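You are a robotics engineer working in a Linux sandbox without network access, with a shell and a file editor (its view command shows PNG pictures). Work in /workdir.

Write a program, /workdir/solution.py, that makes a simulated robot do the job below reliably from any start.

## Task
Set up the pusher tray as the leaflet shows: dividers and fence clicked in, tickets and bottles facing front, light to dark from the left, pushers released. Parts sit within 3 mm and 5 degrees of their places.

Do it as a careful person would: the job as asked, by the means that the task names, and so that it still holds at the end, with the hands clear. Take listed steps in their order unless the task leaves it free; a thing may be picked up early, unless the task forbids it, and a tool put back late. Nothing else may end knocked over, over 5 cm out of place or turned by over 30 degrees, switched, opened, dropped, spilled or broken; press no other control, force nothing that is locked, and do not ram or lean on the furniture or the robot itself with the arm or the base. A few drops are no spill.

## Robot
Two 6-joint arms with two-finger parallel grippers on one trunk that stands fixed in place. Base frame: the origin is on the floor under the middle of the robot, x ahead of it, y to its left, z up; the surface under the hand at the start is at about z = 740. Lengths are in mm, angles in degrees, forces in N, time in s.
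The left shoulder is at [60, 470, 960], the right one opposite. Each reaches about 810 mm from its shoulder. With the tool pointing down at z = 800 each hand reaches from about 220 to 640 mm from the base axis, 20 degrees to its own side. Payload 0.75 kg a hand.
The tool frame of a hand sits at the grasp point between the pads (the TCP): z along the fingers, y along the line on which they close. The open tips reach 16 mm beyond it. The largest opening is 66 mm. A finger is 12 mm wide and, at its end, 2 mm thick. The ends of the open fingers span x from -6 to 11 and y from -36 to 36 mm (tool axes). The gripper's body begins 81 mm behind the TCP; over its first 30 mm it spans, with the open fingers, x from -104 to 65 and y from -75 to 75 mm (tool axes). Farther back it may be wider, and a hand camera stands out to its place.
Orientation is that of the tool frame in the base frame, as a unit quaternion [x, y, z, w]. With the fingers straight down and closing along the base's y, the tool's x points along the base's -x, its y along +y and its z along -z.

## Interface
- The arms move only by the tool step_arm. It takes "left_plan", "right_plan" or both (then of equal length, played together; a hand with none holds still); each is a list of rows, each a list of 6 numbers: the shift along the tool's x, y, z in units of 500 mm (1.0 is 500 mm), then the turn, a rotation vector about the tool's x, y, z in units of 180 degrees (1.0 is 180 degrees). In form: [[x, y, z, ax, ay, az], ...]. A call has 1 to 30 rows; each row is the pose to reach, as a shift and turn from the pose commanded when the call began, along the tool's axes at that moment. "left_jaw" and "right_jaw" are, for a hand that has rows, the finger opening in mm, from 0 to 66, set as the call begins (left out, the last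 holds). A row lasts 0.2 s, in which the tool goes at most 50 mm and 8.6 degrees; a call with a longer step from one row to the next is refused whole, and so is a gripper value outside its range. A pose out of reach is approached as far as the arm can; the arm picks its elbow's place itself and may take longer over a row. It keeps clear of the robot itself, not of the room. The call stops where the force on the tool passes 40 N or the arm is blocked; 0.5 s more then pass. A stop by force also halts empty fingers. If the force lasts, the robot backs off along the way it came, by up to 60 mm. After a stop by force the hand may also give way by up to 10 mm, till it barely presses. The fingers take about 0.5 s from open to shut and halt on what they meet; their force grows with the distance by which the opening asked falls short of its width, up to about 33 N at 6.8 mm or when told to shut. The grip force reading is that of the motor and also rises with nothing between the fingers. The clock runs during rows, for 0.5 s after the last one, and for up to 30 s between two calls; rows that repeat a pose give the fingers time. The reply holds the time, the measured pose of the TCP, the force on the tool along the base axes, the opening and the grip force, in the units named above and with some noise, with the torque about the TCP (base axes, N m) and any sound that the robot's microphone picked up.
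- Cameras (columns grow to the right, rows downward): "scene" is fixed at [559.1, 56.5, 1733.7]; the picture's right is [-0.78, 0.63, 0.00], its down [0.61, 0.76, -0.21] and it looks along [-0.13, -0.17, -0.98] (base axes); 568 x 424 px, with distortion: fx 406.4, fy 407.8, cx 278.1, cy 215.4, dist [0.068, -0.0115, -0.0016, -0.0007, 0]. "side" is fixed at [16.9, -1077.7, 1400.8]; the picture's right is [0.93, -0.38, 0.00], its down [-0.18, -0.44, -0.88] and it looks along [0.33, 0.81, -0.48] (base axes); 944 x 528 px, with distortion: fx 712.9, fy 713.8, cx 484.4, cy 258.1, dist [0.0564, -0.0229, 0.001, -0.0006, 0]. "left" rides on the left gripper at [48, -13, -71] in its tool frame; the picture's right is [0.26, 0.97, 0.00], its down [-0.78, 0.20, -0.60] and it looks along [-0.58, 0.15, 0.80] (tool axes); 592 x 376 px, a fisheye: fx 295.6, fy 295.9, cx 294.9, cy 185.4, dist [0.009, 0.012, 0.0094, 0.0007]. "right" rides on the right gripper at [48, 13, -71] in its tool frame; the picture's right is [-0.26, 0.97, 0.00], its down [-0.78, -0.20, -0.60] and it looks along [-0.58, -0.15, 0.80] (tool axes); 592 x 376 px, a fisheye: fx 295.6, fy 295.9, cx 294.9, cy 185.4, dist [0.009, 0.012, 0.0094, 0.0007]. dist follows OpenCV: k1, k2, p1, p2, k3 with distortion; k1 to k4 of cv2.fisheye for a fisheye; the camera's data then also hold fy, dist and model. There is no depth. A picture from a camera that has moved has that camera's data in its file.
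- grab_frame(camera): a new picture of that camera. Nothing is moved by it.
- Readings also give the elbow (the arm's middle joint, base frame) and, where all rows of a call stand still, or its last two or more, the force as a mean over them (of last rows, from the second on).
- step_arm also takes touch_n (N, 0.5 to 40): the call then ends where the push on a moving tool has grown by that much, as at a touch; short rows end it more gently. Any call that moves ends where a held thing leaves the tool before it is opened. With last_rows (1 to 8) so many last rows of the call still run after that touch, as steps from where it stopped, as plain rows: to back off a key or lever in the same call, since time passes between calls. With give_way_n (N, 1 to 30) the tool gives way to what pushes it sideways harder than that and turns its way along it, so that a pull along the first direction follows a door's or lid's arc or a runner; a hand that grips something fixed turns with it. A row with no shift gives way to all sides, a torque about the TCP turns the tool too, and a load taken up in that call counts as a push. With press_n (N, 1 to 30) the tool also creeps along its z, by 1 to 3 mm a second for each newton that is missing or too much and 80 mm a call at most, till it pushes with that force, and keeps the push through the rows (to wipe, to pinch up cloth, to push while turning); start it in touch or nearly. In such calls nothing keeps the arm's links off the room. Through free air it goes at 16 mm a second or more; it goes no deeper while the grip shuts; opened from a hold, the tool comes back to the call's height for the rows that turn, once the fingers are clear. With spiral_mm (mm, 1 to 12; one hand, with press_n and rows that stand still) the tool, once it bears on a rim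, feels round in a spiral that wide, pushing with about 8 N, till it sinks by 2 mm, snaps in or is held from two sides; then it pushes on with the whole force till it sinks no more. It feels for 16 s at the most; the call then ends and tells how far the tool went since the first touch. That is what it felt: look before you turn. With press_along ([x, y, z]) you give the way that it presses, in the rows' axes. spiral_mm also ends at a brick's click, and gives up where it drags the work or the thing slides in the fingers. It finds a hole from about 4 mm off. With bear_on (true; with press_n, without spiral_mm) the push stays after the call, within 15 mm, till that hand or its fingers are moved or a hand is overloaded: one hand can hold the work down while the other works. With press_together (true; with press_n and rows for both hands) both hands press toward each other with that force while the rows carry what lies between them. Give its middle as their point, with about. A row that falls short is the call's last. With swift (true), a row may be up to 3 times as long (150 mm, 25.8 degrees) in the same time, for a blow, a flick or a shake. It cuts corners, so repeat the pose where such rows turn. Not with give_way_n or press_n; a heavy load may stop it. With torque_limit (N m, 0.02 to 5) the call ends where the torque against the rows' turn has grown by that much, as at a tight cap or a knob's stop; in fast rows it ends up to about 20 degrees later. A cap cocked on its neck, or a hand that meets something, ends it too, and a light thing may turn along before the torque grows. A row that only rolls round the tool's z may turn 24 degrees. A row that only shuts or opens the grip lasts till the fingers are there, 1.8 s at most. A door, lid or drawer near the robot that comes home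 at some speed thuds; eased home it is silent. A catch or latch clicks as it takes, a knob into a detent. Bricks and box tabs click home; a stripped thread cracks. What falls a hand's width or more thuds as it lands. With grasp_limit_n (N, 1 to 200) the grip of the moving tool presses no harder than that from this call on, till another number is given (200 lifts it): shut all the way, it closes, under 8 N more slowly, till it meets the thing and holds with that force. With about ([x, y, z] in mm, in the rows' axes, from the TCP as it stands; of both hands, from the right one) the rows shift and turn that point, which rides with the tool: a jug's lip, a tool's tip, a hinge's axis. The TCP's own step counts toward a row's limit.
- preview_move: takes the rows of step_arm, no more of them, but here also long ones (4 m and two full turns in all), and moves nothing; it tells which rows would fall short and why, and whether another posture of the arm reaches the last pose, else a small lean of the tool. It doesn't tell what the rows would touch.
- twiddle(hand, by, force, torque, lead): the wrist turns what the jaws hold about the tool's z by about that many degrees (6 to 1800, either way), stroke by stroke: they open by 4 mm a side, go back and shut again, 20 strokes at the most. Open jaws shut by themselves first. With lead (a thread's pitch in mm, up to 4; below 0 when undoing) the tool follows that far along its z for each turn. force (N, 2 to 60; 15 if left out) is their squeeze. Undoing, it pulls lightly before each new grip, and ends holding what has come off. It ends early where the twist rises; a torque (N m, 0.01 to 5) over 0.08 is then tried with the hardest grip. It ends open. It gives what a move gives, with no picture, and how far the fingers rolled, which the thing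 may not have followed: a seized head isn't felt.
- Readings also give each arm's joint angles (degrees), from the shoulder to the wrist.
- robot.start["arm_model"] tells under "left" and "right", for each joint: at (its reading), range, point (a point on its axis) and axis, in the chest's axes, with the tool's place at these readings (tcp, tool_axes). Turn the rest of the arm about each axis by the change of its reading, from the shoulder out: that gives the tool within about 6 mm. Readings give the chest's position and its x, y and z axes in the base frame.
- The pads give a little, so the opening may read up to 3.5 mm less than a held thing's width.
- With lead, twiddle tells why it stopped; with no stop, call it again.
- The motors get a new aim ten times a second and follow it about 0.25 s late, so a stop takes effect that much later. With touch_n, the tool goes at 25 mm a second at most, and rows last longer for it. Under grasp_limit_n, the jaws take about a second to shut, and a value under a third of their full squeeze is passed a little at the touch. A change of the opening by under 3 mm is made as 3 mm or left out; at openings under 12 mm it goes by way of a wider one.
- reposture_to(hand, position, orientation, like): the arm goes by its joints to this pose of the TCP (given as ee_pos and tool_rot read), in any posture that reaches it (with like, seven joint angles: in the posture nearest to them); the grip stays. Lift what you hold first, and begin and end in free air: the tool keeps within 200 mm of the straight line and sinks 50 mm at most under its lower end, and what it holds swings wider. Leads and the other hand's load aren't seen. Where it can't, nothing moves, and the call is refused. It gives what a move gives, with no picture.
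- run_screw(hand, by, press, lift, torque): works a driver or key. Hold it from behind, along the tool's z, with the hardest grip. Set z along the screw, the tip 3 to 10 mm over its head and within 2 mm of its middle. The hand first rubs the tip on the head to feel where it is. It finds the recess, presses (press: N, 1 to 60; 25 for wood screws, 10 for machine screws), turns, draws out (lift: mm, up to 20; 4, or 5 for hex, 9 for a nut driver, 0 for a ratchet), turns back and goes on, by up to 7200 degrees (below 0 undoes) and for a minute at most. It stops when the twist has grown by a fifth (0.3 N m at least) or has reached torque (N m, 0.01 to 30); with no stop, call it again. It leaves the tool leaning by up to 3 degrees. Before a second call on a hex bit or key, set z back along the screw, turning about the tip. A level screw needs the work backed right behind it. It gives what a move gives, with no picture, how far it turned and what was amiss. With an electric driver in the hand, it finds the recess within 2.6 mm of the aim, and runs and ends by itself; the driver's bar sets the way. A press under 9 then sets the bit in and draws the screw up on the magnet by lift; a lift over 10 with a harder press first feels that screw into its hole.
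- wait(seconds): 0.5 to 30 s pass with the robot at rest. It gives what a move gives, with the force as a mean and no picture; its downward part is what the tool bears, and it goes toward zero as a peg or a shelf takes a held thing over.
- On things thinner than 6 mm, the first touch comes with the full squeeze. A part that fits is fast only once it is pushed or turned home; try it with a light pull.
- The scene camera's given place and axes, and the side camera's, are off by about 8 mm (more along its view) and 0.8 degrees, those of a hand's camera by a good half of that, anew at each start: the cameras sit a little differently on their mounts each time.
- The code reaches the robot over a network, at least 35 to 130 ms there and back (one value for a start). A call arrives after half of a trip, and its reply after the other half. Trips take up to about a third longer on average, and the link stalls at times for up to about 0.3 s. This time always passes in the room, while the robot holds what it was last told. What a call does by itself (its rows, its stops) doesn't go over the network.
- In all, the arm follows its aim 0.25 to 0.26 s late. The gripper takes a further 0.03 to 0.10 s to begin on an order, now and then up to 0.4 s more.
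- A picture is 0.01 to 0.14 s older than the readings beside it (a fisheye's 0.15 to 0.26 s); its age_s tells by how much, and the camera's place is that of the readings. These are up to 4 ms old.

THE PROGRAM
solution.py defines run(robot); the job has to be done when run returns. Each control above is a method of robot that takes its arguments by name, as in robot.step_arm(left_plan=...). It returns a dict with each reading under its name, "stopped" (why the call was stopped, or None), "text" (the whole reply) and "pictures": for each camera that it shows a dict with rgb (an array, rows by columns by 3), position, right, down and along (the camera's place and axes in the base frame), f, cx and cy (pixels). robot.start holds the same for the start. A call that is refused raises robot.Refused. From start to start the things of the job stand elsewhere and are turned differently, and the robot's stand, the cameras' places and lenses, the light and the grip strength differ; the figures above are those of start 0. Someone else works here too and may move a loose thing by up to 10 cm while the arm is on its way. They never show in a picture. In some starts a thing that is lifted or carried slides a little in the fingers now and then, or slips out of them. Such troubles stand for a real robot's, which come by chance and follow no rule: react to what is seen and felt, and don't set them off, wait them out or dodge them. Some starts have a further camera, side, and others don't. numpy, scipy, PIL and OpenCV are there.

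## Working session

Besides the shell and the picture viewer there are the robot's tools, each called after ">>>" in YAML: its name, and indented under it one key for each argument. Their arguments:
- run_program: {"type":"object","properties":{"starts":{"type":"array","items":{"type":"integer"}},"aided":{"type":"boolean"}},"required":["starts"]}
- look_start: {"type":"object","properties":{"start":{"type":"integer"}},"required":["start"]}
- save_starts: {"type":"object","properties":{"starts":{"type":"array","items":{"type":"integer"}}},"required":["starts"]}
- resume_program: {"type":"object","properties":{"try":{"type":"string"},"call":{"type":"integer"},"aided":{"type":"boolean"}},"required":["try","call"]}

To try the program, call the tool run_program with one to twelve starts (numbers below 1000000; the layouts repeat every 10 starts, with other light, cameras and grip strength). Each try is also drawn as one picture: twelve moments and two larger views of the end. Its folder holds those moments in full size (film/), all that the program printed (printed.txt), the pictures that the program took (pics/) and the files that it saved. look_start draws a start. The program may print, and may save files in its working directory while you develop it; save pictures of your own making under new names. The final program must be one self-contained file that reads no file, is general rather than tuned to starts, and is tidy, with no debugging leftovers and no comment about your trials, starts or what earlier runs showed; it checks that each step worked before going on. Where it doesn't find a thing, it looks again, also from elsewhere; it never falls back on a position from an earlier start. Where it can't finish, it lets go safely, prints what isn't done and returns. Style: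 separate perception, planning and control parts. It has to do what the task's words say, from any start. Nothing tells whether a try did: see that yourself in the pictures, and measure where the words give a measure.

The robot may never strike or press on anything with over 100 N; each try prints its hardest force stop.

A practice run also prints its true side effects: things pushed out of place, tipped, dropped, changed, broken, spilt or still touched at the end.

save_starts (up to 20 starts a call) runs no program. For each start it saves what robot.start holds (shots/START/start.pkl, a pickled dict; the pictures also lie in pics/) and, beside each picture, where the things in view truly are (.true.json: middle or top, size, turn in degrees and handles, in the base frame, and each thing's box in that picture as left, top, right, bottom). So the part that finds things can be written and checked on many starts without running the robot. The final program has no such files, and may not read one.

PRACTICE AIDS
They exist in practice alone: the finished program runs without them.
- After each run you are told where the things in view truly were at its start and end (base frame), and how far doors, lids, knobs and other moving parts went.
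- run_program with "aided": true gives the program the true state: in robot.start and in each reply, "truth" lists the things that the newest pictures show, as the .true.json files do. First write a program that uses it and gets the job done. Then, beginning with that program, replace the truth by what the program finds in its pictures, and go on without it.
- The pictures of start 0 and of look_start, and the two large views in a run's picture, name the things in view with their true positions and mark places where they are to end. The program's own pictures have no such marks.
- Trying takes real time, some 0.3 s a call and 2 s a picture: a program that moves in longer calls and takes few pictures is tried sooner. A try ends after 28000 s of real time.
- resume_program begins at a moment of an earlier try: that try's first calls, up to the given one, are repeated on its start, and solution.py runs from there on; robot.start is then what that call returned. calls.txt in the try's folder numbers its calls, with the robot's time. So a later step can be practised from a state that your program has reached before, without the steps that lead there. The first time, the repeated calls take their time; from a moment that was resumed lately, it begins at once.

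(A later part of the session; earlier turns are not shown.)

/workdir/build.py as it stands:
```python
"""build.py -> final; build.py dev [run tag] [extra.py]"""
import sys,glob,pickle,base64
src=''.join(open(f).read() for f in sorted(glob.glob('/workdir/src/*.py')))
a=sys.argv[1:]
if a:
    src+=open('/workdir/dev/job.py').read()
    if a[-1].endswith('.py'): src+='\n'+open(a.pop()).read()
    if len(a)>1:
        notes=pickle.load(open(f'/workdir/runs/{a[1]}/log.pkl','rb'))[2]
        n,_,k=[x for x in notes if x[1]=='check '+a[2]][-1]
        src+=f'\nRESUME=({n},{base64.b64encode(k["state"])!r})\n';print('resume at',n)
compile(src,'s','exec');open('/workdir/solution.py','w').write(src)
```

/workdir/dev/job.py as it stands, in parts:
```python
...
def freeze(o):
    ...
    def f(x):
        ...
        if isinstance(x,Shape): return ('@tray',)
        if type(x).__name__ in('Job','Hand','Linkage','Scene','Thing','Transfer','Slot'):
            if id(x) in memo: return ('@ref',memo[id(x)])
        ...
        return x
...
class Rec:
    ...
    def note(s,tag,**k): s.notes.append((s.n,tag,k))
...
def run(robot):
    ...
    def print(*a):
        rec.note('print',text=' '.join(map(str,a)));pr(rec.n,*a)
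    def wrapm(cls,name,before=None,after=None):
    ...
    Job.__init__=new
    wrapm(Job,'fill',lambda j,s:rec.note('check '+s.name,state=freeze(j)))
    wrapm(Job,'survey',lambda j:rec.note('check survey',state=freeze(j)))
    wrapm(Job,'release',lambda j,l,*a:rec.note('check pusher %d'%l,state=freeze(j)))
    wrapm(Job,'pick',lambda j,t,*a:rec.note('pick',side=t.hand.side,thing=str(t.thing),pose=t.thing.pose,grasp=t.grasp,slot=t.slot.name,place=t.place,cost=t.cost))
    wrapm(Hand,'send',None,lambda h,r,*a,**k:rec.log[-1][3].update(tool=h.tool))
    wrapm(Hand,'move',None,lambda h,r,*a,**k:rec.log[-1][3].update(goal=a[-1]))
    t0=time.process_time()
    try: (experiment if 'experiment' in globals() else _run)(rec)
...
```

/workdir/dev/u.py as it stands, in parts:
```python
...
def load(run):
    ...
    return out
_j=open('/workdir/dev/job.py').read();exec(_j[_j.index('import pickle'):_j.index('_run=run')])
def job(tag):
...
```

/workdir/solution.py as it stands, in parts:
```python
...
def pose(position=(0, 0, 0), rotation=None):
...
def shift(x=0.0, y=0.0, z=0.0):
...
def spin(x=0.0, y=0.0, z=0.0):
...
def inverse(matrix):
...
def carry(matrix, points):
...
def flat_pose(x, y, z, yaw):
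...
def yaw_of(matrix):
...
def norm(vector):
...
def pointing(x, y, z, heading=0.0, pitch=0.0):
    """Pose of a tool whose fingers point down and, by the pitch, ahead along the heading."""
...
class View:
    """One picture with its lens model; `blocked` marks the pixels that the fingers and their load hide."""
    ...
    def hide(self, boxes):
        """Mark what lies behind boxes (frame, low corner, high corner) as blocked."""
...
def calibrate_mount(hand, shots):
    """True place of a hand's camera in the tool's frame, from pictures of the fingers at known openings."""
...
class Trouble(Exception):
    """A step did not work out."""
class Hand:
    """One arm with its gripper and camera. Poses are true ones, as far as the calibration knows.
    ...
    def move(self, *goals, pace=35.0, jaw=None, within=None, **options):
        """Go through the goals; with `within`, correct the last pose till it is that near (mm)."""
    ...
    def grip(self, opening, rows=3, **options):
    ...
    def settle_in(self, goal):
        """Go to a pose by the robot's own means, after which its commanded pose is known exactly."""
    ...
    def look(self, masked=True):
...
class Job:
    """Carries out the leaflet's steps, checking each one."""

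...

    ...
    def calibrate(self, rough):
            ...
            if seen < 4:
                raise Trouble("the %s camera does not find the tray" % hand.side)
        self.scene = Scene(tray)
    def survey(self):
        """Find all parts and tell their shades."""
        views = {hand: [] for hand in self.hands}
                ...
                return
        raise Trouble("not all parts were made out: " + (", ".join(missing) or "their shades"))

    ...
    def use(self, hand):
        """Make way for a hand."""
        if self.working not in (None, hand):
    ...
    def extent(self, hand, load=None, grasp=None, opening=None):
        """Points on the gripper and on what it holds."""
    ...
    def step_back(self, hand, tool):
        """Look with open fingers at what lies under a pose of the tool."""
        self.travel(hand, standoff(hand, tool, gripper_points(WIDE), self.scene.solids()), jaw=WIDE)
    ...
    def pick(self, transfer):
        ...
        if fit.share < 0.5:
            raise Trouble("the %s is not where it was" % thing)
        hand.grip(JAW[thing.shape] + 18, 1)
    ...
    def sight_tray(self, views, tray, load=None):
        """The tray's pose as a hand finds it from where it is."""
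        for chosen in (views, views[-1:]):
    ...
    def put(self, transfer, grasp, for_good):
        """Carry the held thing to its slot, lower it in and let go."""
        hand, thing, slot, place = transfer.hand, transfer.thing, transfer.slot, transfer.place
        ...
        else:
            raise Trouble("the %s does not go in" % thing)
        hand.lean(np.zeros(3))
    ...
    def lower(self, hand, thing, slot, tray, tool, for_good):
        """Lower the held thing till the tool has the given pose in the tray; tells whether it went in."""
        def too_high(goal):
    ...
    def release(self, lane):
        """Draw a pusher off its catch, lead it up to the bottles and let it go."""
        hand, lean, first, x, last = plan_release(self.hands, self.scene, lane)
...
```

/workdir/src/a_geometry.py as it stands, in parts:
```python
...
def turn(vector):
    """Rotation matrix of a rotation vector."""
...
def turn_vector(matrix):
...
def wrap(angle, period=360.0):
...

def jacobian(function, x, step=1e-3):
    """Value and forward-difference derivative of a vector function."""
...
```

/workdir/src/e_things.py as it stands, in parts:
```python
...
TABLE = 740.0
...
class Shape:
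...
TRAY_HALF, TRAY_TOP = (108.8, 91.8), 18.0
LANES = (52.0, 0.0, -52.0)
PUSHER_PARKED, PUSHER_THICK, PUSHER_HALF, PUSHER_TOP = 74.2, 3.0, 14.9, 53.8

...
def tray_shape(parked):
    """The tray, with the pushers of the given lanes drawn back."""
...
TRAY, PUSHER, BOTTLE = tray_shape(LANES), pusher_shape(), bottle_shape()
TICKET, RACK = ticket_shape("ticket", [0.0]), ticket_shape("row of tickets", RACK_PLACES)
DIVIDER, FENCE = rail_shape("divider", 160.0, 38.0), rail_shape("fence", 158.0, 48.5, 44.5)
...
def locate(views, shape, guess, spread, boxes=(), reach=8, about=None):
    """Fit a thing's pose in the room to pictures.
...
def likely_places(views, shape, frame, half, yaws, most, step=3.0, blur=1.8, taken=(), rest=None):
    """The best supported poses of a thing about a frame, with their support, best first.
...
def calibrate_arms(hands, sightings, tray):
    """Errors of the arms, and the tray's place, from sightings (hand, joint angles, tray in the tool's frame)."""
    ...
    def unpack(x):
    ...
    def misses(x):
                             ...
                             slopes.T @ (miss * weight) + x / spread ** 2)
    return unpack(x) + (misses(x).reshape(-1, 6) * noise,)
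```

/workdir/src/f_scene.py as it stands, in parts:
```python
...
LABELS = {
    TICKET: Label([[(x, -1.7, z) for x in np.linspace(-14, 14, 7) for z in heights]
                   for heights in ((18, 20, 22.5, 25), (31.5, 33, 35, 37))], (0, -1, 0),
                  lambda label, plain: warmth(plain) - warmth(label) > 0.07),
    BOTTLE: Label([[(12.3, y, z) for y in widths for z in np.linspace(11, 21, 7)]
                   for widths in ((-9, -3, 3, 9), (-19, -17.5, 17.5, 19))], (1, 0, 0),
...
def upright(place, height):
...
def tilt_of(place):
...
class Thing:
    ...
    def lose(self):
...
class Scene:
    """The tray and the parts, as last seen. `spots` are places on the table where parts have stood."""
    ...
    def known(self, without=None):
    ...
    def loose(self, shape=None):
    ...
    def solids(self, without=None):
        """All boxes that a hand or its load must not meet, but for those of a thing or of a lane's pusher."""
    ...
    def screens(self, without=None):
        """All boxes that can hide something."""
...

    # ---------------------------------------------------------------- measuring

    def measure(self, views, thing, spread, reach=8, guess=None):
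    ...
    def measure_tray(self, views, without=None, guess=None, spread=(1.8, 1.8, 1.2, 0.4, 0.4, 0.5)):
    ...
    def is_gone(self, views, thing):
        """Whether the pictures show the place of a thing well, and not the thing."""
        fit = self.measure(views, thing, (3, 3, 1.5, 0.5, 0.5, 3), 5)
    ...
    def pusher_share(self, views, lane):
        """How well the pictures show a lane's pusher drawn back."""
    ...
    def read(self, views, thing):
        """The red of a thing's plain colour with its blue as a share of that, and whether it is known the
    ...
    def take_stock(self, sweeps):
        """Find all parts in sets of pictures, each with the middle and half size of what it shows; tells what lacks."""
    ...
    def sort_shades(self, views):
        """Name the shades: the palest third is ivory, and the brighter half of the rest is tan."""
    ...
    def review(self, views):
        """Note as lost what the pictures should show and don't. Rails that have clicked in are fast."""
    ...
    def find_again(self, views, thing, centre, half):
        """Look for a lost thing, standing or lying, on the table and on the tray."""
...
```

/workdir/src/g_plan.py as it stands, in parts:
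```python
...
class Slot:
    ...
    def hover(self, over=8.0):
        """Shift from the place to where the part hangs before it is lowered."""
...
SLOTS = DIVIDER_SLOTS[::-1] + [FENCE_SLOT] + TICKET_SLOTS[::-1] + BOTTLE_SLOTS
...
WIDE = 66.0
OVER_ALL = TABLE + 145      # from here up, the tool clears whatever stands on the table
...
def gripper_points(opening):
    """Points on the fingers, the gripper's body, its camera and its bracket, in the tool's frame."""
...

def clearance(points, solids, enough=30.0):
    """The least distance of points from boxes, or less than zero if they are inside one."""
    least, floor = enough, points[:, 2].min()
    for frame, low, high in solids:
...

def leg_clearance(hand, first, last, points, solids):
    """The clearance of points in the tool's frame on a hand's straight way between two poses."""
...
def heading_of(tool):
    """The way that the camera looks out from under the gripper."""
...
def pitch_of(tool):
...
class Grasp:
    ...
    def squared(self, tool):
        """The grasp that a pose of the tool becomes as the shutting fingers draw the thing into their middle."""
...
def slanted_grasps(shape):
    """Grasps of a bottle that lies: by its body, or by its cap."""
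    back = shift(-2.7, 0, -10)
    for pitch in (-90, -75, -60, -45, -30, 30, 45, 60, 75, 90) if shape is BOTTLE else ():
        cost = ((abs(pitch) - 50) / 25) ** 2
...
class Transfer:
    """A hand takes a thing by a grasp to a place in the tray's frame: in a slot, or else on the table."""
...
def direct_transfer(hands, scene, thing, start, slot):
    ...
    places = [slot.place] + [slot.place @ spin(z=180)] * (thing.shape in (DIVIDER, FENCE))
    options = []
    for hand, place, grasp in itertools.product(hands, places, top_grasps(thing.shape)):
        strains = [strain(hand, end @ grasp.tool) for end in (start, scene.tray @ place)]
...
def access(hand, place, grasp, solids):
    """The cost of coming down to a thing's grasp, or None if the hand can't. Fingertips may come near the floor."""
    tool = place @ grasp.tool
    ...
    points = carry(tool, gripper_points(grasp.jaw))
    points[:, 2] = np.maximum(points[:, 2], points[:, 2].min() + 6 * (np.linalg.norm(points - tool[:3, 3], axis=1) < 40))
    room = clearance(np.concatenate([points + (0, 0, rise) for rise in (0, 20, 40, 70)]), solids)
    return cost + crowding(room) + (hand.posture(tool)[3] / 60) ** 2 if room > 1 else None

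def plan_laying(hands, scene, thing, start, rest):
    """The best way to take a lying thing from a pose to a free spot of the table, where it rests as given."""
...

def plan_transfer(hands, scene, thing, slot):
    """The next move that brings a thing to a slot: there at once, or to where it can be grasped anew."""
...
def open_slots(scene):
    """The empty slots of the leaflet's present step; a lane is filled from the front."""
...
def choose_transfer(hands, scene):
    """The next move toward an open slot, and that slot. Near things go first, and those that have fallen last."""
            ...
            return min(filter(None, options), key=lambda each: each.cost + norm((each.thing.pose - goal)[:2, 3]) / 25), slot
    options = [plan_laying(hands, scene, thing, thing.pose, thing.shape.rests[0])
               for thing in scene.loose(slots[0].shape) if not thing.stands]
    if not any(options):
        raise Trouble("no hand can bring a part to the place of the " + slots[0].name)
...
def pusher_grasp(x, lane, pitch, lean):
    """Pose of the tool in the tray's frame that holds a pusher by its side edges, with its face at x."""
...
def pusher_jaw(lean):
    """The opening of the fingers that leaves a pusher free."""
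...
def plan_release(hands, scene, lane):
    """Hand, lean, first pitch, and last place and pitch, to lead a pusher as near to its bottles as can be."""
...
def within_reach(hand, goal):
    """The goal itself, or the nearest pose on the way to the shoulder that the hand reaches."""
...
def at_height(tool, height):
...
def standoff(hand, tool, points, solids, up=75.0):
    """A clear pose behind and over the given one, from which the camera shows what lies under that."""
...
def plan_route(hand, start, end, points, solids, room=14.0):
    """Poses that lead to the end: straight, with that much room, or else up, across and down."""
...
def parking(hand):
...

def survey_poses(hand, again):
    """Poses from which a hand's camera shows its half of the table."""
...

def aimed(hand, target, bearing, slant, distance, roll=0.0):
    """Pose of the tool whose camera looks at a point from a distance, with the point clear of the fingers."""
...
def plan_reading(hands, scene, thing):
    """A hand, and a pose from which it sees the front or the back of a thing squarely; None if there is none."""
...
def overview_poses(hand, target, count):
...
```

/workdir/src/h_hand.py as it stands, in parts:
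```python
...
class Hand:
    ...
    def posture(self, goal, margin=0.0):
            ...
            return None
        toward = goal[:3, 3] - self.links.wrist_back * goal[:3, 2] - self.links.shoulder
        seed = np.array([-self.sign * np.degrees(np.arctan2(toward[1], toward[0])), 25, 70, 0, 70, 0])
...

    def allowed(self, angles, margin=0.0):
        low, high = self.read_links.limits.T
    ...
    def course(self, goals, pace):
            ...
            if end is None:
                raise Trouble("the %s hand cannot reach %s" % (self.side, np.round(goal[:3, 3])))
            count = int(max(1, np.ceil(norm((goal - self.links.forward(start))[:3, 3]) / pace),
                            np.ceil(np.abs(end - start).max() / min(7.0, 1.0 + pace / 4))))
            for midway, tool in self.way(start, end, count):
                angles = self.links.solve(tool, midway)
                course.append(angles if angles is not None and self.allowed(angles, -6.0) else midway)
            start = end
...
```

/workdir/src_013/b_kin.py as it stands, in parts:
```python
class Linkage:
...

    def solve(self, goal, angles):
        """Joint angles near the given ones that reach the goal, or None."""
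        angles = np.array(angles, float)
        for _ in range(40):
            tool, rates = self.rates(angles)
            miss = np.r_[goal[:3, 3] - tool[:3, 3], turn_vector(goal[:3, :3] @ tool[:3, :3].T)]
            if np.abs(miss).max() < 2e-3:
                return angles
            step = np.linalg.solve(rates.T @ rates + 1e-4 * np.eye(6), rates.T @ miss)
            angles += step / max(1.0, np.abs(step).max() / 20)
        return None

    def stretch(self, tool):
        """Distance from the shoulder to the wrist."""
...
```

```bash
cd /workdir && python3 - <<'E'
def sub(f,a,b,c=1):
    s=open(f).read();assert s.count(a)>=1,(f,a);open(f,'w').write(s.replace(a,b) if c==0 else s.replace(a,b,c))
f='src/g_plan.py'
sub(f,'''    points[:, 2] = np.maximum(points[:, 2], points[:, 2].min() + 6 * (np.linalg.norm(points - tool[:3, 3], axis=1) < 40))
''','')
sub(f," Fingertips may come near the floor.","")
E
cat > src/i_job.py <<'E'


# ======================================================================================
# Control: the job
# ======================================================================================

PAD = shift(2.7, 0, 8)      # the middle of the pads, in the tool's frame
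# Where a part is aimed at each try, along and across itself.
TRIES = ((0, 0), (0, 0), (3.5, 0), (-3.5, 0), (0, 3), (0, -3), (7, 0), (-7, 0))
MOST_TROUBLES = 14


class Job:
    """Carries out the leaflet's steps, checking each one."""

    def __init__(self, robot):
        self.robot = robot
        self.hands = [Hand(robot, side) for side in ("left", "right")]
        self.scene = None
        self.working = None         # the hand that is out over the table
        self.refuge = None          # where the held thing can be set down, and the opening that frees it
        self.stocked = self.inspected = False
        self.troubles = 0

    # ---------------------------------------------------------------- getting ready

    def calibrate_camera(self, hand):
        """Learn the place of a hand's camera from pictures of its fingers."""
        best = 0.0
        for heading in (0, 35, -25):
            hand.settle_in(pointing(450, hand.sign * 330, 1130, hand.sign * heading, 60))
            shots = []
            for opening in (WIDE, 30.0):
                hand.grip(opening)
                shots.append((hand.look(masked=False), hand.opening))
            mount, share = calibrate_mount(hand.side, shots)
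            if share > best:
                hand.mount, best = mount, share
            if best > 0.7:
                break
        hand.move(parking(hand), jaw=WIDE)

    def find_tray(self):
        view = View(self.robot.grab_frame(camera="scene")["pictures"]["scene"])
        guess = likely_places([view], TRAY, shift(400, -50, TABLE), (200, 200), np.arange(-48, 49, 4), 1, 5.0, 1.2)
        return upright(locate([view], TRAY, guess[0][0], (10, 10, 10, 1, 1, 4), reach=3).pose, TABLE)

    def calibrate(self):
        """Learn the errors of the cameras and arms, and the tray's place, from pictures of the tray."""
        for hand in self.hands:
            self.calibrate_camera(hand)
        sightings, rough = [], self.find_tray()
        tray = rough
        for used, hand in enumerate(self.hands, 1):
            seen, self.working = 0, hand
            for tool in overview_poses(hand, carry(tray, (0, 0, TRAY_TOP)), 9):
                hand.move(tool)
                view, guess = hand.look(), tray
                if seen < 2:
                    half = 60 + 50 * self.troubles
                    guess = likely_places([view], TRAY, tray, (half, half), np.arange(-half, half + 1, 15) / 5, 1,
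                                          4.0, 4.0)[0][0]
                fit = locate([view], TRAY, guess, (15, 15, 15, 4, 4, 4), reach=20)
                if fit.share > 0.75 - 0.1 * min(self.troubles, 2):
                    seen += 1
                    sightings.append((hand, hand.angles, inverse(hand.tool) @ fit.pose))
                    links, tray = calibrate_arms(self.hands[:used], sightings, rough)
                    for each in links:
                        each.links = links[each]
            hand.move(parking(hand))
            if seen < 4:
                raise Trouble("the %s camera does not find the tray" % hand.side)
        if not self.troubles and norm((self.find_tray() - rough)[:2, 3]) > 8:
            raise Trouble("the tray has been moved")
        self.scene, self.working = Scene(tray), None

    def scan(self, hand, variant):
        """Pictures of a hand's half of the table."""
        self.use(hand)
        views = []
        for tool in survey_poses(hand, variant):
            self.travel(hand, tool, jaw=WIDE)
            views.append(hand.look())
        return views

    def survey(self):
        """Find all parts and tell their shades."""
        views = {hand: [] for hand in self.hands}
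        for variant in range(2 * self.troubles, 2 * self.troubles + 2):
            for hand in self.hands:
                views[hand] += self.scan(hand, variant)
            missing = self.scene.take_stock([(views[hand], *HALVES[hand.side]) for hand in self.hands])
            if not missing and self.scene.sort_shades(sum(views.values(), [])):
                self.stocked = True
                return
        raise Trouble("not all parts were made out: " + (", ".join(missing) or "their shades"))

    # ---------------------------------------------------------------- moving about

    def use(self, hand):
        """Make way for a hand."""
        if self.working not in (None, hand):
            self.travel(self.working, parking(self.working))
        self.working = hand

    def travel(self, hand, end, jaw=None, room=14.0):
        route = plan_route(hand, hand.tool, end, extent(hand, jaw), self.scene.solids(hand.load), room)
        for goal in route:
            hand.move(goal, pace=22.0 if hand.load else 35.0, jaw=jaw if goal is end else None)

    def step_back(self, hand, tool):
        """Look with open fingers at what lies under a pose of the tool."""
        self.travel(hand, standoff(hand, tool, gripper_points(WIDE), self.scene.solids()), jaw=WIDE)
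        return hand.look()

    def overview(self, point, count=5):
        """Pictures of a point from several sides."""
        for hand in sorted(self.hands, key=lambda each: norm(each.links.shoulder - point)):
            views = []
            for tool in overview_poses(hand, point, count):
                self.use(hand)
                self.travel(hand, tool, jaw=WIDE)
                views.append(hand.look())
            if views:
                break
        return views

    # ---------------------------------------------------------------- picking

    def identify(self, thing):
        """Have a square look at a thing's front or back."""
        hand, tool = plan_reading(self.hands, self.scene, thing) or (None, None)
        views = []
        if hand:
            self.use(hand)
            self.travel(hand, tool, jaw=WIDE)
            views = [hand.look()]
            self.measure(views, thing, 12)
        self.scene.identify(views, thing)

    def measure(self, views, thing, reach):
        """Bring the pose of a loose thing up to date."""
        size = reach / 3
        fit = self.scene.measure(views, thing, (size, size, 1.5, 0.5, 0.5, size * (2 if thing.shape is BOTTLE else 0.8)),
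                                 reach)
        if fit.share < 0.35:
            thing.lose()
            raise Trouble("the %s is not where it was" % thing)
        thing.pose = fit.pose

    def pick(self, transfer):
        """Take hold of a thing and lift it."""
        hand, thing, grasp = transfer.hand, transfer.thing, transfer.grasp
        self.use(hand)
        views = [self.step_back(hand, thing.pose @ grasp.tool)]
        self.measure(views, thing, 12)
        for other in self.scene.loose():
            if other is not thing and norm(other.middle - thing.middle) < 170 and self.scene.is_gone(views, other):
                other.lose()
                raise Trouble("the %s is not where it was" % other)
        hand.grip(min(grasp.jaw + 18, WIDE), 1)
        self.travel(hand, shift(z=34) @ thing.pose @ grasp.tool, room=1.0)
        self.measure(views + [hand.look()], thing, 5)
        hand.move(shift(z=22) @ thing.pose @ grasp.tool, pace=6.0, jaw=max(grasp.jaw, 16.0))
        hand.move(thing.pose @ grasp.tool, pace=6.0, within=2.0)
        hand.grasp = grasp.squared(inverse(thing.pose) @ hand.tool)
        hand.load, self.refuge = thing, (thing.pose, grasp.jaw)
        hand.grip(0.0, 5)
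        hand.move(shift(z=25) @ hand.tool, pace=7.0)

    def look_at_load(self, hand):
        """Measure how a bottle or a ticket sits in the fingers; gives the picture, with the load masked."""
        view, thing, best = hand.look(), hand.load, None
        for size, reach in ((1, 8), (3, 20)) if thing.shape in LABELS else ():
            if best is None or best.share < 0.7:
                spread = (2 * size, 0.4, 2 * size, 0.4, 1.5 * size ** 1.5, 2.0 * size if thing.shape is BOTTLE else 0.4)
                fit = locate([view], thing.shape, hand.tool @ inverse(hand.grasp), spread, (), reach, hand.tool @ PAD)
                best = fit if best is None or fit.share > best.share + 0.1 else best
        if best and best.share > 0.6:
            hand.grasp = inverse(best.pose) @ hand.tool
        thing.pose = hand.tool @ inverse(hand.grasp)
        view.hide(thing.shape.screens(thing.pose))
        return view

    # ---------------------------------------------------------------- placing

    def sight_tray(self, views, load=None):
        """The tray's pose as a hand finds it from where it is."""
        for chosen in (views, views[-1:]):
            fit = self.scene.measure_tray(chosen, load)
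            if fit.share > 0.55:
                return fit.pose
        if fit.share < 0.3 and fit.looked_for > 120:
            raise Trouble("the tray is not where it was")
        return self.scene.tray

    def put(self, transfer, for_good):
        """Carry the held thing to its slot, lower it in and let go."""
        hand, thing, slot, place = transfer.hand, transfer.thing, transfer.slot, transfer.place
        tray = self.scene.tray
        if thing.shape is BOTTLE:
            self.travel(hand, tray @ slot.hover(30) @ place @ hand.grasp)
        else:
            self.travel(hand, standoff(hand, tray @ slot.hover() @ place @ hand.grasp, extent(hand),
                                       self.scene.solids(thing), 30.0))
        views = [self.look_at_load(hand)]
        tray = self.sight_tray(views, thing)
        if thing.shape is not BOTTLE:
            self.travel(hand, tray @ slot.hover(20) @ place @ hand.grasp)
        for along, across in TRIES:
            aim = place @ (shift(0, along) if thing.shape is BOTTLE else shift(along, across))
            hand.move(tray @ slot.hover(11) @ aim @ hand.grasp, pace=5.0)
            views.append(self.look_at_load(hand))
            tray = self.sight_tray(views[-2:], thing)
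            if self.lower(hand, slot, tray, aim @ hand.grasp, for_good):
                break
            hand.move(at_height(hand.tool, (tray @ slot.hover(16) @ place @ hand.grasp)[2, 3]), pace=5.0)
        else:
            raise Trouble("the %s does not go in" % thing)
        self.refuge = (self.scene.tray @ place, transfer.grasp.jaw)
        thing.slot = slot if for_good else None
        self.check_placed(self.let_go(hand), thing)

    def lower(self, hand, slot, tray, tool, for_good):
        """Lower the held thing till the tool has the given pose in the tray; tells whether it went in."""
        def too_high(goal):
            return hand.tool[2, 3] - goal[2, 3]

        hand.move(tray @ slot.hover(4) @ tool, pace=3.0)
        goal = tray @ tool
        if slot.shape in (DIVIDER, FENCE):
            hand.move(shift(z=1.0) @ goal, pace=2.5, free=False)
            hand.press(3.0)
            return self.click_in(hand) if for_good and too_high(goal) < 6.5 else too_high(goal) < 2.0
        inside = tray @ slot.hover(-8) @ tool
        hand.move(inside, pace=2.5, free=False)
        if too_high(inside) > 3.8:
            return False
        if slot.behind:
            hand.move(tray @ shift(slot.behind, 0, 5) @ tool, pace=6.0)
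            hand.move(tray @ shift(0, 0, 4) @ tool, pace=4.0, free=False)
        hand.move(shift(z=0.5) @ goal, pace=2.0, free=False)
        hand.press(1.5)
        return too_high(goal) < 4.0

    def click_in(self, hand):
        """Press harder and harder on a rail; tells whether it was heard to snap in."""
        for force in (8.0, 14.0, 20.0, 25.0):
            if "snap" not in hand.heard:
                hand.press(force)
        return "snap" in hand.heard

    def set_down(self, hand):
        """Set the held thing down at its refuge and let go."""
        thing, place = hand.load, self.refuge[0]
        if norm((hand.tool - place @ hand.grasp)[:3, 3]) > 6:
            self.travel(hand, shift(z=28) @ place @ hand.grasp)
            self.look_at_load(hand)
            hand.move(shift(z=18) @ place @ hand.grasp, pace=5.0, within=1.5)
            hand.move(shift(z=0.5) @ place @ hand.grasp, pace=2.5, free=False)
            hand.press(1.5)
        self.measure([self.let_go(hand)], thing, 12)

    def let_go(self, hand):
        """Open the fingers on a thing that has reached its refuge, and draw back; gives a picture of it."""
        hand.press(0.0, hold=1)
        thing, hand.load, tool = hand.load, None, hand.tool
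        thing.pose, jaw = self.refuge
        hand.grip(jaw)
        hand.move(shift(z=34) @ hand.tool, pace=7.0)
        return self.step_back(hand, tool)

    def check_placed(self, view, thing):
        """See that a thing sits in the tray where it is known to be; if it doesn't, it counts as loose."""
        tray, place = self.sight_tray([view]), inverse(self.scene.tray) @ thing.pose
        if thing.slot and thing.shape not in LABELS:
            return
        spread = {TICKET: (3, 1.5, 3, 1, 5, 1), BOTTLE: (3, 2, 1, 1, 1, 3)}.get(thing.shape, (3, 1, 1, 0.5, 0.5, 0.5))
        fit = self.scene.measure([view], thing, spread, guess=tray @ place)
        if fit.share < 0.3 and fit.looked_for > 20:
            thing.lose()
            raise Trouble("the %s is not where it was put" % thing)
        if thing.shape is TICKET and (abs(fit.x[4]) > 6 or fit.x[2] > 3):
            thing.pose, thing.slot = self.scene.tray @ inverse(tray) @ fit.pose, None
            raise Trouble("the %s sits askew" % thing)

    def advance(self):
        """Make the next move toward filling the tray."""
        wanted = open_slots(self.scene)[0].shape
        for thing in self.scene.loose(wanted):
            if thing.stands and thing.mixed:
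                return self.identify(thing)
        transfer, goal = choose_transfer(self.hands, self.scene)
        if goal and not transfer.thing.faced:
            return self.identify(transfer.thing)
        while transfer:
            self.pick(transfer)
            if transfer.slot is None:
                self.refuge = (self.scene.tray @ transfer.place, transfer.grasp.jaw)
                return self.set_down(transfer.hand)
            self.put(transfer, transfer.slot is goal)
            transfer = transfer.slot is not goal and plan_transfer(self.hands, self.scene, transfer.thing, goal)

    def release(self, lane):
        """Draw a pusher off its catch, lead it up to the bottles and let it go."""
        hand, lean, first, x, last = plan_release(self.hands, self.scene, lane)
        self.use(hand)
        grasp = pusher_grasp(PUSHER_PARKED, lane, first, lean)
        tray = self.sight_tray([self.step_back(hand, self.scene.tray @ grasp)])
        hand.grip(pusher_jaw(lean) + 4, 1)
        self.travel(hand, within_reach(hand, shift(z=62) @ tray @ grasp))
        hand.move(shift(z=20) @ tray @ grasp, pace=10.0)
        hand.move(tray @ grasp, pace=5.0)
        hand.grip(0.0, 6, grasp_limit_n=15.0)
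        if 24 < hand.opening < 40:
            held = shift(*(hand.tool - tray @ grasp)[:3, 3])
            hand.move(*(held @ tray @ pusher_grasp(*values, lean) for values in
                        np.linspace((PUSHER_PARKED, lane, first), (x, lane, last), 4)[1:]), pace=5.0, free=False)
        hand.grip(pusher_jaw(lean), grasp_limit_n=200.0)
        hand.move(tray @ shift(8, 0, 20) @ inverse(tray) @ hand.tool, pace=5.0)
        hand.move(within_reach(hand, shift(z=45) @ hand.tool), pace=10.0)
        if self.scene.pusher_share([self.step_back(hand, tray @ grasp)], lane) > 0.6:
            raise Trouble("a pusher is still drawn back")
        self.scene.note_release(lane)

    def inspect(self):
        """Look over the finished tray."""
        self.scene.review(self.overview(carry(self.scene.tray, (-30, 0, TRAY_TOP)), 4))
        self.inspected = not self.scene.lost()

    # ---------------------------------------------------------------- after a mishap

    def free_hand(self, hand):
        """Put down what a hand still holds, and lift the hand clear; gives the place where it was."""
        thing = hand.load
        if thing and hand.opening > EMPTY:
            try:
                if hand.tool[2, 3] < (self.refuge[0] @ hand.grasp)[2, 3] - 6:
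                    hand.move(shift(z=20) @ hand.tool, pace=5.0)
                self.set_down(hand)
            except Trouble:
                pass
        if hand.load:
            thing.pose, hand.load = hand.tool @ inverse(hand.grasp), None
            thing.lose()
        place = hand.tool[:3, 3]
        if place[2] < OVER_ALL:
            if hand.opening > EMPTY:
                hand.grip(min(hand.opening + 6, WIDE), grasp_limit_n=200.0)
            hand.move(within_reach(hand, shift(z=30) @ hand.tool), pace=8.0)
            hand.move(within_reach(hand, at_height(hand.tool, max(OVER_ALL, hand.tool[2, 3]))), pace=15.0)
        hand.move(parking(hand), jaw=WIDE)
        hand.settle_in(parking(hand))
        return place

    def look_again(self, place):
        """Look over the surroundings of a place, and search for all that is lost: near by, then everywhere."""
        scene = self.scene
        views = self.overview(np.r_[place[:2], TABLE + 20])
        scene.review(views)
        for thing in scene.lost():
            if norm(thing.middle[:2] - place[:2]) > 80:
                views = views[-5:] + self.overview(np.r_[thing.middle[:2], TABLE + 20])
            scene.find_again(views, thing, thing.middle[:2], (140, 140))
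        for hand in self.hands:
            if scene.lost():
                views = self.scan(hand, self.troubles)
                scene.review(views)
                for thing in scene.lost():
                    scene.find_again(views, thing, *HALVES[hand.side])
        if scene.lost():
            raise Trouble("the %s cannot be found" % scene.lost()[0])

    def recover(self):
        place = self.free_hand(self.working) if self.working else None
        self.working = None
        if self.stocked:
            lost = self.scene.lost()
            self.look_again(lost[0].middle if lost else self.scene.tray[:3, 3] if place is None else place)

    # ---------------------------------------------------------------- the whole

    def step(self):
        """Do the next thing that is to be done; tells whether there was one."""
        if self.scene is None:
            self.calibrate()
        elif not self.stocked:
            self.survey()
        elif self.scene.lost():
            self.look_again(self.scene.lost()[0].middle)
        elif open_slots(self.scene):
            self.advance()
        elif self.scene.parked:
            self.release(self.scene.parked[0])
        elif not self.inspected:
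            self.inspect()
        else:
            self.use(None)
            return False
        return True

    def carry_out(self):
        trouble = None
        while self.troubles <= MOST_TROUBLES:
            try:
                if trouble:
                    self.recover()
                    trouble = None
                if not self.step():
                    return
            except (Trouble, self.robot.Refused) as error:
                print("Trouble:", error)
                trouble, self.troubles = error, self.troubles + 1
        self.give_up()

    def give_up(self):
        try:
            if self.working:
                self.free_hand(self.working)
        except (Trouble, self.robot.Refused) as error:
            print("The hand is not clear:", error)
        things, parked = (self.scene.things, self.scene.parked) if self.scene else ([], LANES)
        undone = [slot.name for slot in SLOTS if all(thing.slot is not slot for thing in things)]
        print("Not done:", ", ".join(undone + ["release of %d pushers" % len(parked)] * bool(parked)) or "last check")


def run(robot):
    Job(robot).carry_out()
E
python3 - <<'E'
def sub(f,a,b,c=1):
    s=open(f).read();assert s.count(a)>=1,(f,a);open(f,'w').write(s.replace(a,b) if c==0 else s.replace(a,b,c))
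def cut(f,a,b,new):
    s=open(f).read();i=s.index(a);j=s.index(b,i) if b else len(s);open(f,'w').write(s[:i]+new+s[j:])
f='src/g_plan.py'
cut(f,'def survey_poses','def aimed','''# The middle and the half size of the part of the table that each hand looks after.
HALVES = {"left": (np.array([440.0, 190.0]), (230, 220)), "right": (np.array([440.0, -270.0]), (230, 220))}


def survey_poses(hand, variant):
    """Poses from which a hand's camera shows its half of the table; each variant looks from elsewhere."""
    y = 190 if hand.side == "left" else -300
    poses = [pointing(200, y, 950), pointing(290, y, 1020, 0, -10), pointing(390, y, 1040, 0, -10),
             pointing(490, y, 1020), pointing(360, y + hand.sign * 130, 1000, -90 * hand.sign)]
    ahead, inward, rise, roll = ((0, 0, 0, 0), (25, 60, 10, 20), (10, -50, -20, -20), (40, 110, -30, 0))[variant % 4]
    return [within_reach(hand, shift(ahead, -hand.sign * inward, rise) @ each @ spin(z=roll)) for each in poses]


''')
sub(f,'def clearance(points','''def extent(hand, opening=None):
    """Points on a hand's gripper and on what it holds."""
    points = gripper_points(max(hand.opening, opening or 0))
    return np.concatenate([points, carry(inverse(hand.grasp), hand.load.shape.skin)]) if hand.load else points


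def clearance(points''')
sub('src/e_things.py','    return unpack(x) + (misses(x).reshape(-1, 6) * noise,)','    return unpack(x)')
sub('src/f_scene.py','''    # ---------------------------------------------------------------- measuring
''','''    def note_release(self, lane):
        """A lane's pusher is free, and has packed its bottles against the fence."""
        self.parked.remove(lane)
        self.tray_shape = tray_shape(self.parked)
        places = [(thing, inverse(self.tray) @ thing.pose) for thing in self.known() if thing.shape is BOTTLE]
        row = sorted((each for each in places if abs(each[1][1, 3] - lane) < 20), key=lambda each: each[1][0, 3])
        for (thing, _), x in zip(row, PACKED):
            thing.pose = self.tray @ shift(x, lane, TRAY_TOP)

    # ---------------------------------------------------------------- measuring
''')
sub('src/e_things.py','LANES = (52.0, 0.0, -52.0)\n','LANES, PACKED = (52.0, 0.0, -52.0), (-63.0, -37.0, -11.0)\n')
f='dev/job.py'
sub(f,"('Job','Hand','Linkage','Scene','Thing','Transfer','Slot')","('Job','Hand','Linkage','Scene','Thing','Transfer','Slot','Grasp')")
sub(f,"    wrapm(Job,'fill',lambda j,s:rec.note('check '+s.name,state=freeze(j)))\n","""    wrapm(Job,'advance',lambda j:rec.note('check '+open_slots(j.scene)[0].name,state=freeze(j)))
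    wrapm(Job,'recover',lambda j:rec.note('check recover %d'%j.troubles,state=freeze(j)))
    wrapm(Job,'inspect',lambda j:rec.note('check inspect',state=freeze(j)))
    wrapm(Job,'identify',lambda j,t:rec.note('identify',thing=str(t),pose=t.pose))
    wrapm(Scene,'find_again',None,lambda s,r,v,t,*a:print('find',t,'LOST' if t.lost else (t.middle.round(),round(tilt_of(t.pose)),round(yaw_of(t.pose)))))
""")
sub(f,"grasp=t.grasp,slot=t.slot.name","grasp=t.grasp.tool,slot=t.slot.name if t.slot else 'table'")
sub(f,"    t0=time.process_time()","    t0=time.process_time();global MOST_TROUBLES;MOST_TROUBLES=globals().get('DEV_TROUBLES',4)")
sub(f,"rec.note('print',text=' '.join(map(str,a)));pr(rec.n,*a)","rec.note('print',text=' '.join(map(str,a)));pr(rec.n,' '.join(map(str,a))[:110])")
sub(f,"    wrapm(Hand,'send',None,lambda h,r,*a,**k:rec.log[-1][3].update(tool=h.tool))","    wrapm(Hand,'take',None,lambda h,r,*a,**k:rec.log and rec.log[-1][3].update(tool=h.tool))")
sub(f,"    wrapm(Hand,'move'","    wrapm(Job,'lower',None,lambda j,r,h,s,*a,**k:r or print('retry',s.name))\n    wrapm(Hand,'move'")
E
python3 build.py dev && python3 -m pyflakes solution.py 2>/dev/null | head; cat > dev/h3.py <<'E'
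exec(open('/workdir/dev/u.py').read())
def oldjob(tag):
    J=job(tag);S=J.scene;S.racks=[];S.spots=[t.pose[:2,3] for t in job('divider 4').scene.things]
    for t in S.things: t.lost=False;t.faced=True;t.mixed=False
    for h in J.hands: h.load=None
    return J
if __name__=='__main__':
  rng=np.random.default_rng(0)
  for r in (40,41,42,43,46,47):
    load('013_start%d'%r);J=oldjob('cocoa bottle 3');S=J.scene;t=S.loose(BOTTLE)[0];res=[];t0=time.time()
    for i in range(25):
        while 1:
            p=S.spots[1+rng.integers(9)]+rng.uniform(-70,70,2);yaw=rng.uniform(-180,180);k=1+rng.integers(2)
            t.pose=flat_pose(*p,TABLE,yaw)@BOTTLE.rests[k]
            if clearance(carry(t.pose,BOTTLE.skin),S.solids(t)[1:])>1: break
        b=plan_laying(J.hands,S,t,t.pose,BOTTLE.rests[0])
        if b is None: print('  none',r,p.round(),round(yaw),k,'room %.0f'%clearance(carry(t.pose,BOTTLE.skin),S.solids(t)[1:],99))
        else: res.append(b.cost)
    print(r,np.round(np.percentile(res,[0,50,90,100]),1),(time.time()-t0)/25)
E
python3 dev/h3.py
```

```text
Still running in the background as job /tmp/bash_jobs.1000/a87e8aa2efd8 (pid 4349).
```

```bash
cat /tmp/bash_jobs.1000/a87e8aa2efd8/stdout /tmp/bash_jobs.1000/a87e8aa2efd8/stderr; kill -- -$(cat /tmp/bash_jobs.1000/a87e8aa2efd8/pid); cd /workdir; cat > dev/h4.py <<'E'
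__name__='x';exec(open('/workdir/dev/h3.py').read())
import cProfile,pstats
load('013_start40');J=oldjob('cocoa bottle 3');S=J.scene;t=S.loose(BOTTLE)[0]
t.pose=flat_pose(400,-300,TABLE,30)@BOTTLE.rests[1]
cProfile.run('b=plan_laying(J.hands,S,t,t.pose,BOTTLE.rests[0])','/tmp/p');pstats.Stats('/tmp/p').sort_stats('cumtime').print_stats(8);print(b.cost)
E
timeout 200 python3 dev/h4.py | tail -16 | cut -c1-130
```

```text
   Ordered by: cumulative time
   List reduced from 123 to 8 due to restriction <8>

   ncalls  tottime  percall  cumtime  percall filename:lineno(function)
        1    0.000    0.000    4.345    4.345 {built-in method builtins.exec}
        1    0.000    0.000    4.345    4.345 <string>:1(<module>)
        1    0.034    0.034    4.345    4.345 /workdir/src/g_plan.py:176(plan_laying)
      295    0.010    0.000    3.901    0.013 /workdir/src/g_plan.py:165(access)
      130    0.612    0.005    1.960    0.015 /workdir/src/g_plan.py:52(clearance)
      411    0.010    0.000    1.936    0.005 /workdir/src/h_hand.py:58(posture)
      411    0.084    0.000    1.668    0.004 /workdir/src/b_kin.py:50(solve)
      217    0.001    0.000    1.555    0.007 /workdir/src/h_hand.py:80(reaches)


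4.798293700951953
```

```bash
cd /workdir && python3 - <<'E'
def sub(f,a,b,c=1):
    s=open(f).read();assert s.count(a)>=1,(f,a);open(f,'w').write(s.replace(a,b) if c==0 else s.replace(a,b,c))
def cut(f,a,b,new):
    s=open(f).read();i=s.index(a);j=s.index(b,i) if b else len(s);open(f,'w').write(s[:i]+new+s[j:])
sub('src/a_geometry.py','def jacobian(','''def angle_between(first, second):
    return np.degrees(np.arccos(np.clip(first @ second / (norm(first) * norm(second)), -1, 1)))


def angle_about(axis, first, second):
    """The turn about a unit axis that takes one direction nearest to another."""
    return np.degrees(np.arctan2(np.linalg.det([axis, first, second]), first @ second - (axis @ first) * (axis @ second)))


def jacobian(''')
sub('src/b_kin.py','    def solve(self','''    def estimate(self, goal):
        """Joint angles, in closed form, with the elbow and the wrist bent the way that they are at the start."""
        (base, shoulder, elbow, _, wrist, _), axes = self.points, self.axes
        change, moved = np.zeros(6), goal @ inverse(self.home_tool)
        wanted = carry(moved, wrist)
        change[0] = angle_about(axes[0], wrist - base, wanted - base)
        wanted = base + turn(-change[0] * axes[0]) @ (wanted - base) - shoulder
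        upper, lower = norm(elbow - shoulder), norm(wrist - elbow)
        bend = np.degrees(np.arccos(np.clip((wanted @ wanted - upper ** 2 - lower ** 2) / (2 * upper * lower), -1, 1)))
        now = angle_about(axes[2], elbow - shoulder, wrist - elbow)
        change[2] = np.sign(now) * bend - now
        change[1] = angle_about(axes[1], elbow - shoulder + turn(change[2] * axes[2]) @ (wrist - elbow), wanted)
        rest = (turn(change[0] * axes[0]) @ turn(change[1] * axes[1]) @ turn(change[2] * axes[2])).T @ moved[:3, :3]
        change[3] = angle_about(axes[3], axes[5], rest @ axes[5])
        change[4] = angle_about(axes[4], axes[5], turn(-change[3] * axes[3]) @ rest @ axes[5])
        rest = (turn(change[3] * axes[3]) @ turn(change[4] * axes[4])).T @ rest
        change[5] = angle_about(axes[5], axes[4], rest @ axes[4])
        return wrap(self.home + change)

    def solve(self''')
E
cat > dev/h5.py <<'E'
__name__='x';exec(open('/workdir/dev/h3.py').read())
load('013_start40');J=oldjob('cocoa bottle 3');rng=np.random.default_rng(0)
for h in J.hands:
    print(h.links.home,h.links.points.round(1),h.links.axes.round(3));e=[];t=0
    for i in range(500):
        q=rng.uniform((-60,-20,30,-100,12,-170),(60,60,140,100,120,170));T=h.links.forward(q)
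        if T[0,3]<250: continue
        t0=time.time();g=h.links.estimate(T);t+=time.time()-t0;e.append(np.abs(wrap(g-q)))
    print(np.percentile(e,[50,99,100],axis=0),t/len(e))
E
python3 dev/h5.py
```

```text
[56.1  37.2  47.27  4.14 95.69 54.74] [[  60.1  469.   912.4]
 [  60.   468.9  960.5]
 [ 187.7  277.8 1164.6]
 [ 298.8  111.9 1182.4]
 [ 354.3   29.2 1191.3]
 [ 352.9   31.3 1086.6]] [[ 0.    0.   -1.  ]
 [ 0.83  0.56  0.  ]
 [ 0.83  0.56  0.  ]
 [-0.55  0.83 -0.09]
 [ 0.83  0.56  0.  ]
 [ 0.01 -0.02  1.  ]]
[[0.01 0.01 0.01 0.01 0.01 0.01]
 [0.02 0.02 0.04 0.06 0.02 0.05]
 [0.06 0.02 0.05 0.07 0.02 0.07]] 0.00023624808699996384
[20.86  0.49 92.78  2.9  92.49 20.87] [[  60.  -469.2  912.3]
 [  59.8 -469.   960.3]
 [ 118.7 -442.  1260.4]
 [ 302.7 -364.3 1248.2]
 [ 394.7 -325.5 1242.2]
 [ 393.1 -326.7 1137.4]] [[-0.    0.01  1.  ]
 [-0.39  0.92 -0.01]
 [-0.39  0.92 -0.01]
 [ 0.92  0.39 -0.06]
 [-0.39  0.92 -0.01]
 [-0.02 -0.01 -1.  ]]
[[0.   0.   0.01 0.   0.   0.01]
 [0.02 0.03 0.06 0.05 0.02 0.05]
 [0.02 0.04 0.07 0.06 0.03 0.07]] 0.00022556970445372217
```

```bash
cd /workdir && cat > dev/ed.py <<'E'
def sub(f,a,b,c=1):
    f='/workdir/'+f;s=open(f).read();assert s.count(a)>=1,(f,a);open(f,'w').write(s.replace(a,b) if c==0 else s.replace(a,b,c))
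def cut(f,a,b,new):
    f='/workdir/'+f;s=open(f).read();i=s.index(a);j=s.index(b,i) if b else len(s);open(f,'w').write(s[:i]+new+s[j:])
A,B,C,D,E,F,G,H,I=('src/'+n+'.py' for n in 'a_geometry b_kin c_view d_fingers e_things f_scene g_plan h_hand i_job'.split())
E
PYTHONPATH=dev python3 - <<'X'
from ed import *
cut(H,'        toward = goal[:3, 3] - self.links.wrist_back','    def allowed','''        angles = self.links.estimate(goal)
        return angles if self.allowed(angles, margin) else None

''')
sub(H,'''                raise Trouble("the %s hand cannot reach %s" % (self.side, np.round(goal[:3, 3])))
''','''                raise Trouble("the %s hand cannot reach %s" % (self.side, np.round(goal[:3, 3])))
            end = self.links.solve(goal, end)
''')
cut(B,'    def solve(self','    def stretch','''    def solve(self, goal, angles):
        """Joint angles that reach the goal, from ones that nearly do."""
        for _ in range(12):
            tool, rates = self.rates(angles)
            miss = np.r_[goal[:3, 3] - tool[:3, 3], turn_vector(goal[:3, :3] @ tool[:3, :3].T)]
            if np.abs(miss).max() < 2e-3:
                break
            step = np.linalg.solve(rates.T @ rates + 1e-4 * np.eye(6), rates.T @ miss)
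            angles = angles + step / max(1.0, np.abs(step).max() / 20)
        return angles

''')
sub(H,'angles if angles is not None and self.allowed(angles, -6.0) else midway','angles if self.allowed(angles, -6.0) else midway')
cut(G,'    least, floor = enough','def leg_clearance','''    least, first, last = enough, points.min(axis=0), points.max(axis=0)
    for frame, low, high in solids:
        middle, half = carry(frame, (low + high) / 2), np.abs(frame[:3, :3]) @ (high - low) / 2
        if np.maximum(first - middle - half, middle - half - last).max() < least:
            local = (points - frame[:3, 3]) @ frame[:3, :3]
            beyond = np.maximum(low - local, local - high)
            deepest = np.maximum(np.maximum(beyond[:, 0], beyond[:, 1]), beyond[:, 2])
            near = deepest < least
            if near.any():
                least = min(least, (np.linalg.norm(np.maximum(beyond[near], 0), axis=1) + np.minimum(deepest[near], 0)).min())
    return least


''')
sub(G,'''    options = []
    for (cost, hand, grasp), spot, yaw in itertools.product(takes, spots, range(0, 360, 20)):''','''    takes.sort(key=lambda take: take[0])
    options = []
    for (cost, hand, grasp), spot, yaw in itertools.product(takes[:10], spots, range(0, 360, 20)):''')
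X
sed -i 's/range(25)/range(20)/; s/\/25)/\/20)/' dev/h3.py; timeout 500 python3 dev/h3.py
```

```text
  none 40 [ 620. -117.] -51 1 room 63
  none 40 [ 652. -261.] -94 1 room 99
  none 40 [ 434. -341.] -161 1 room 99
  none 40 [ 371. -414.] 159 1 room 99
  none 40 [ 629. -178.] -27 1 room 67
40 [ 4.1  5.6 14.3 16.9] 0.7428177475929261
  none 41 [ 582. -182.] 116 1 room 46
41 [ 3.1  5.4  9.2 12.8] 0.7056731700897216
42 [ 4.1  5.  10.9 12.6] 0.6728480815887451
  none 43 [ 275. -317.] -153 2 room 99
  none 43 [ 553. -190.] 53 1 room 39
  none 43 [ 401. -242.] -125 1 room 35
43 [ 3.6  4.8  8.3 11.8] 0.6376935839653015
  none 46 [ 356. -473.] -178 1 room 99
46 [ 4.1  5.   9.7 14.7] 0.5565219640731811
  none 47 [ 328. -233.] -114 1 room 25
  none 47 [ 357. -426.] -175 1 room 99
47 [ 3.9  4.8  7.8 12.3] 0.5951785326004029
```

```bash
cd /workdir && PYTHONPATH=dev python3 - <<'X'
from ed import *
sub(G,'for pitch in (-90, -75, -60, -45, -30, 30, 45, 60, 75, 90) if shape is BOTTLE else ():','for pitch in (*range(-135, -20, 15), *range(30, 140, 15)) if shape is BOTTLE else ():')
cut(G,'def plan_laying','def plan_transfer','''def table_transfers(hands, scene, thing, start, rest):
    """Ways to take a lying thing from a pose to a free spot of the table, where it rests as given; best first."""
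    solids, takes = scene.solids(thing), []
    for hand, grasp in itertools.product(hands, slanted_grasps(thing.shape)):
        tool = start @ grasp.tool
        if abs(tool[2, 1]) < 0.3 and tool[2, 2] < -0.45 and (rest @ grasp.tool)[2, 2] < 0.01:
            cost = access(hand, start, grasp, solids)
            if cost is not None:
                takes.append((grasp.cost + cost + (tool[2, 1] / 0.15) ** 2, hand, grasp))
    takes.sort(key=lambda take: take[0])
    spots = [shift(*spot, TABLE) for spot in scene.spots]
    options = []
    for spot, yaw in itertools.product(spots, range(0, 360, 20)):
        place = spot @ spin(z=yaw) @ rest
        if clearance(carry(place, thing.shape.skin), solids[1:]) > 25:
            way = norm(turn_vector(inverse(start) @ place)) / 90 + norm((spot - scene.tray)[:2, 3]) / 100
            options += [(cost + way, hand, grasp, place) for cost, hand, grasp in takes[:10]]
    ready = []
    for cost, hand, grasp, place in sorted(options, key=lambda option: option[0]):
        while ready and ready[0].cost < cost:
            yield ready.pop(0)
        last = access(hand, place, grasp, solids)
        if last is not None:
            ready.append(Transfer(cost + last, hand, thing, grasp, None, inverse(scene.tray) @ place))
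            ready.sort(key=lambda each: each.cost)
    yield from ready


def plan_righting(hands, scene, thing):
    """The next move that stands a fallen thing up: at once, or after laying it where it is easier to grasp."""
    def standing_up(start):
        return next(table_transfers(hands, scene, thing, start, thing.shape.rests[0]), None)

    best = standing_up(thing.pose)
    if best is None or best.cost > 11:
        side = max((rest @ spin(z=flip) for rest in thing.shape.rests[1:] for flip in (0, 180)),
                   key=lambda rest: rest[2, :3] @ thing.pose[2, :3])
        tried = []
        for first in table_transfers(hands, scene, thing, thing.pose, side):
            place = scene.tray @ first.place
            if all(norm(turn_vector(inverse(place) @ other)) > 30 for other in tried):
                tried.append(place)
                second = standing_up(place)
                if second and second.cost < (best.cost - 3 if best else 11):
                    return first
    return best


''')
sub(G,'''    options = [plan_laying(hands, scene, thing, thing.pose, thing.shape.rests[0])
               for thing in scene.loose(slots[0].shape) if not thing.stands]
''','''    options = [plan_righting(hands, scene, thing) for thing in scene.loose(slots[0].shape) if not thing.stands]
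''')
sub('dev/h3.py','b=plan_laying(J.hands,S,t,t.pose,BOTTLE.rests[0])','b=plan_righting(J.hands,S,t)')
sub('dev/h3.py','else: res.append(b.cost)','else: res.append(b.cost);print(("L" if tilt_of(b.place)>30 else "")+"%s%d"%("c" if b.grasp.on_cap else "b",round(pitch_of(spin(z=-heading_of(b.grasp.tool))@b.grasp.tool))),end=" ")')
X
timeout 570 python3 dev/h3.py
```

```text
Lb-75 b75 c-60 Lb90 c-60 Lc90 b-45   none 40 [ 620. -117.] -51 1 room 63
b-45 b75   none 40 [ 652. -261.] -94 1 room 99
Lb-75 Lb-75 b45 Lb-75 b-45 Lb120 b45 b-45 b-45 40 [ 2.9  4.9 10.5 16. ] 1.6838700890541076
b-45 b75   none 41 [ 582. -182.] 116 1 room 46
b-45 b-45 c-60 b45 Lb-90 b60 b45 b-45 b-45 b60 b60 b-45 b-45 c-60 b-45 b75 b75 41 [ 3.1  5.1  8.8 10.3] 1.062255573272705
Lb90 b60 b45 b60 Lb-75 b-45 b45 b60 c-60 b60 b-45 b-45 b45 b-45 c-60 b-45 b-45 b-45 b60 b60 42 [ 3.   4.9  5.8 10.7] 1.0123509049415589
Lb-90 b60 b-45 b45 b-45 b45 Lb-75 b-45 Lb-75 b45 b-45 b-45 b60 Lb90 b45 Lb-75 b-45 b-45 b-45 b-45 43 [3.2 4.5 5.8 6.8] 1.7007821917533874
b-45 b45 Lb90 c-60 b-45 Lb-90 b-45 Lb75 b-45 b-45 b75 b60 b45 b60 b75 b-45 b75 b-45 b45 b-45 46 [4.1 4.9 6.1 9.3] 0.9882498145103454
Lb-90 b45 b-45 b-45 b45 b-45 b75 b-45 c-60 b75 b-45 Lb-75 Lb-90 b-45 b-45 b-45 b60 b-45 b45 b-45 47 [3.9 4.7 6.2 9.6] 1.3008761763572694
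```

```bash
cd /workdir && python3 build.py dev
```

```text
(no output)
```

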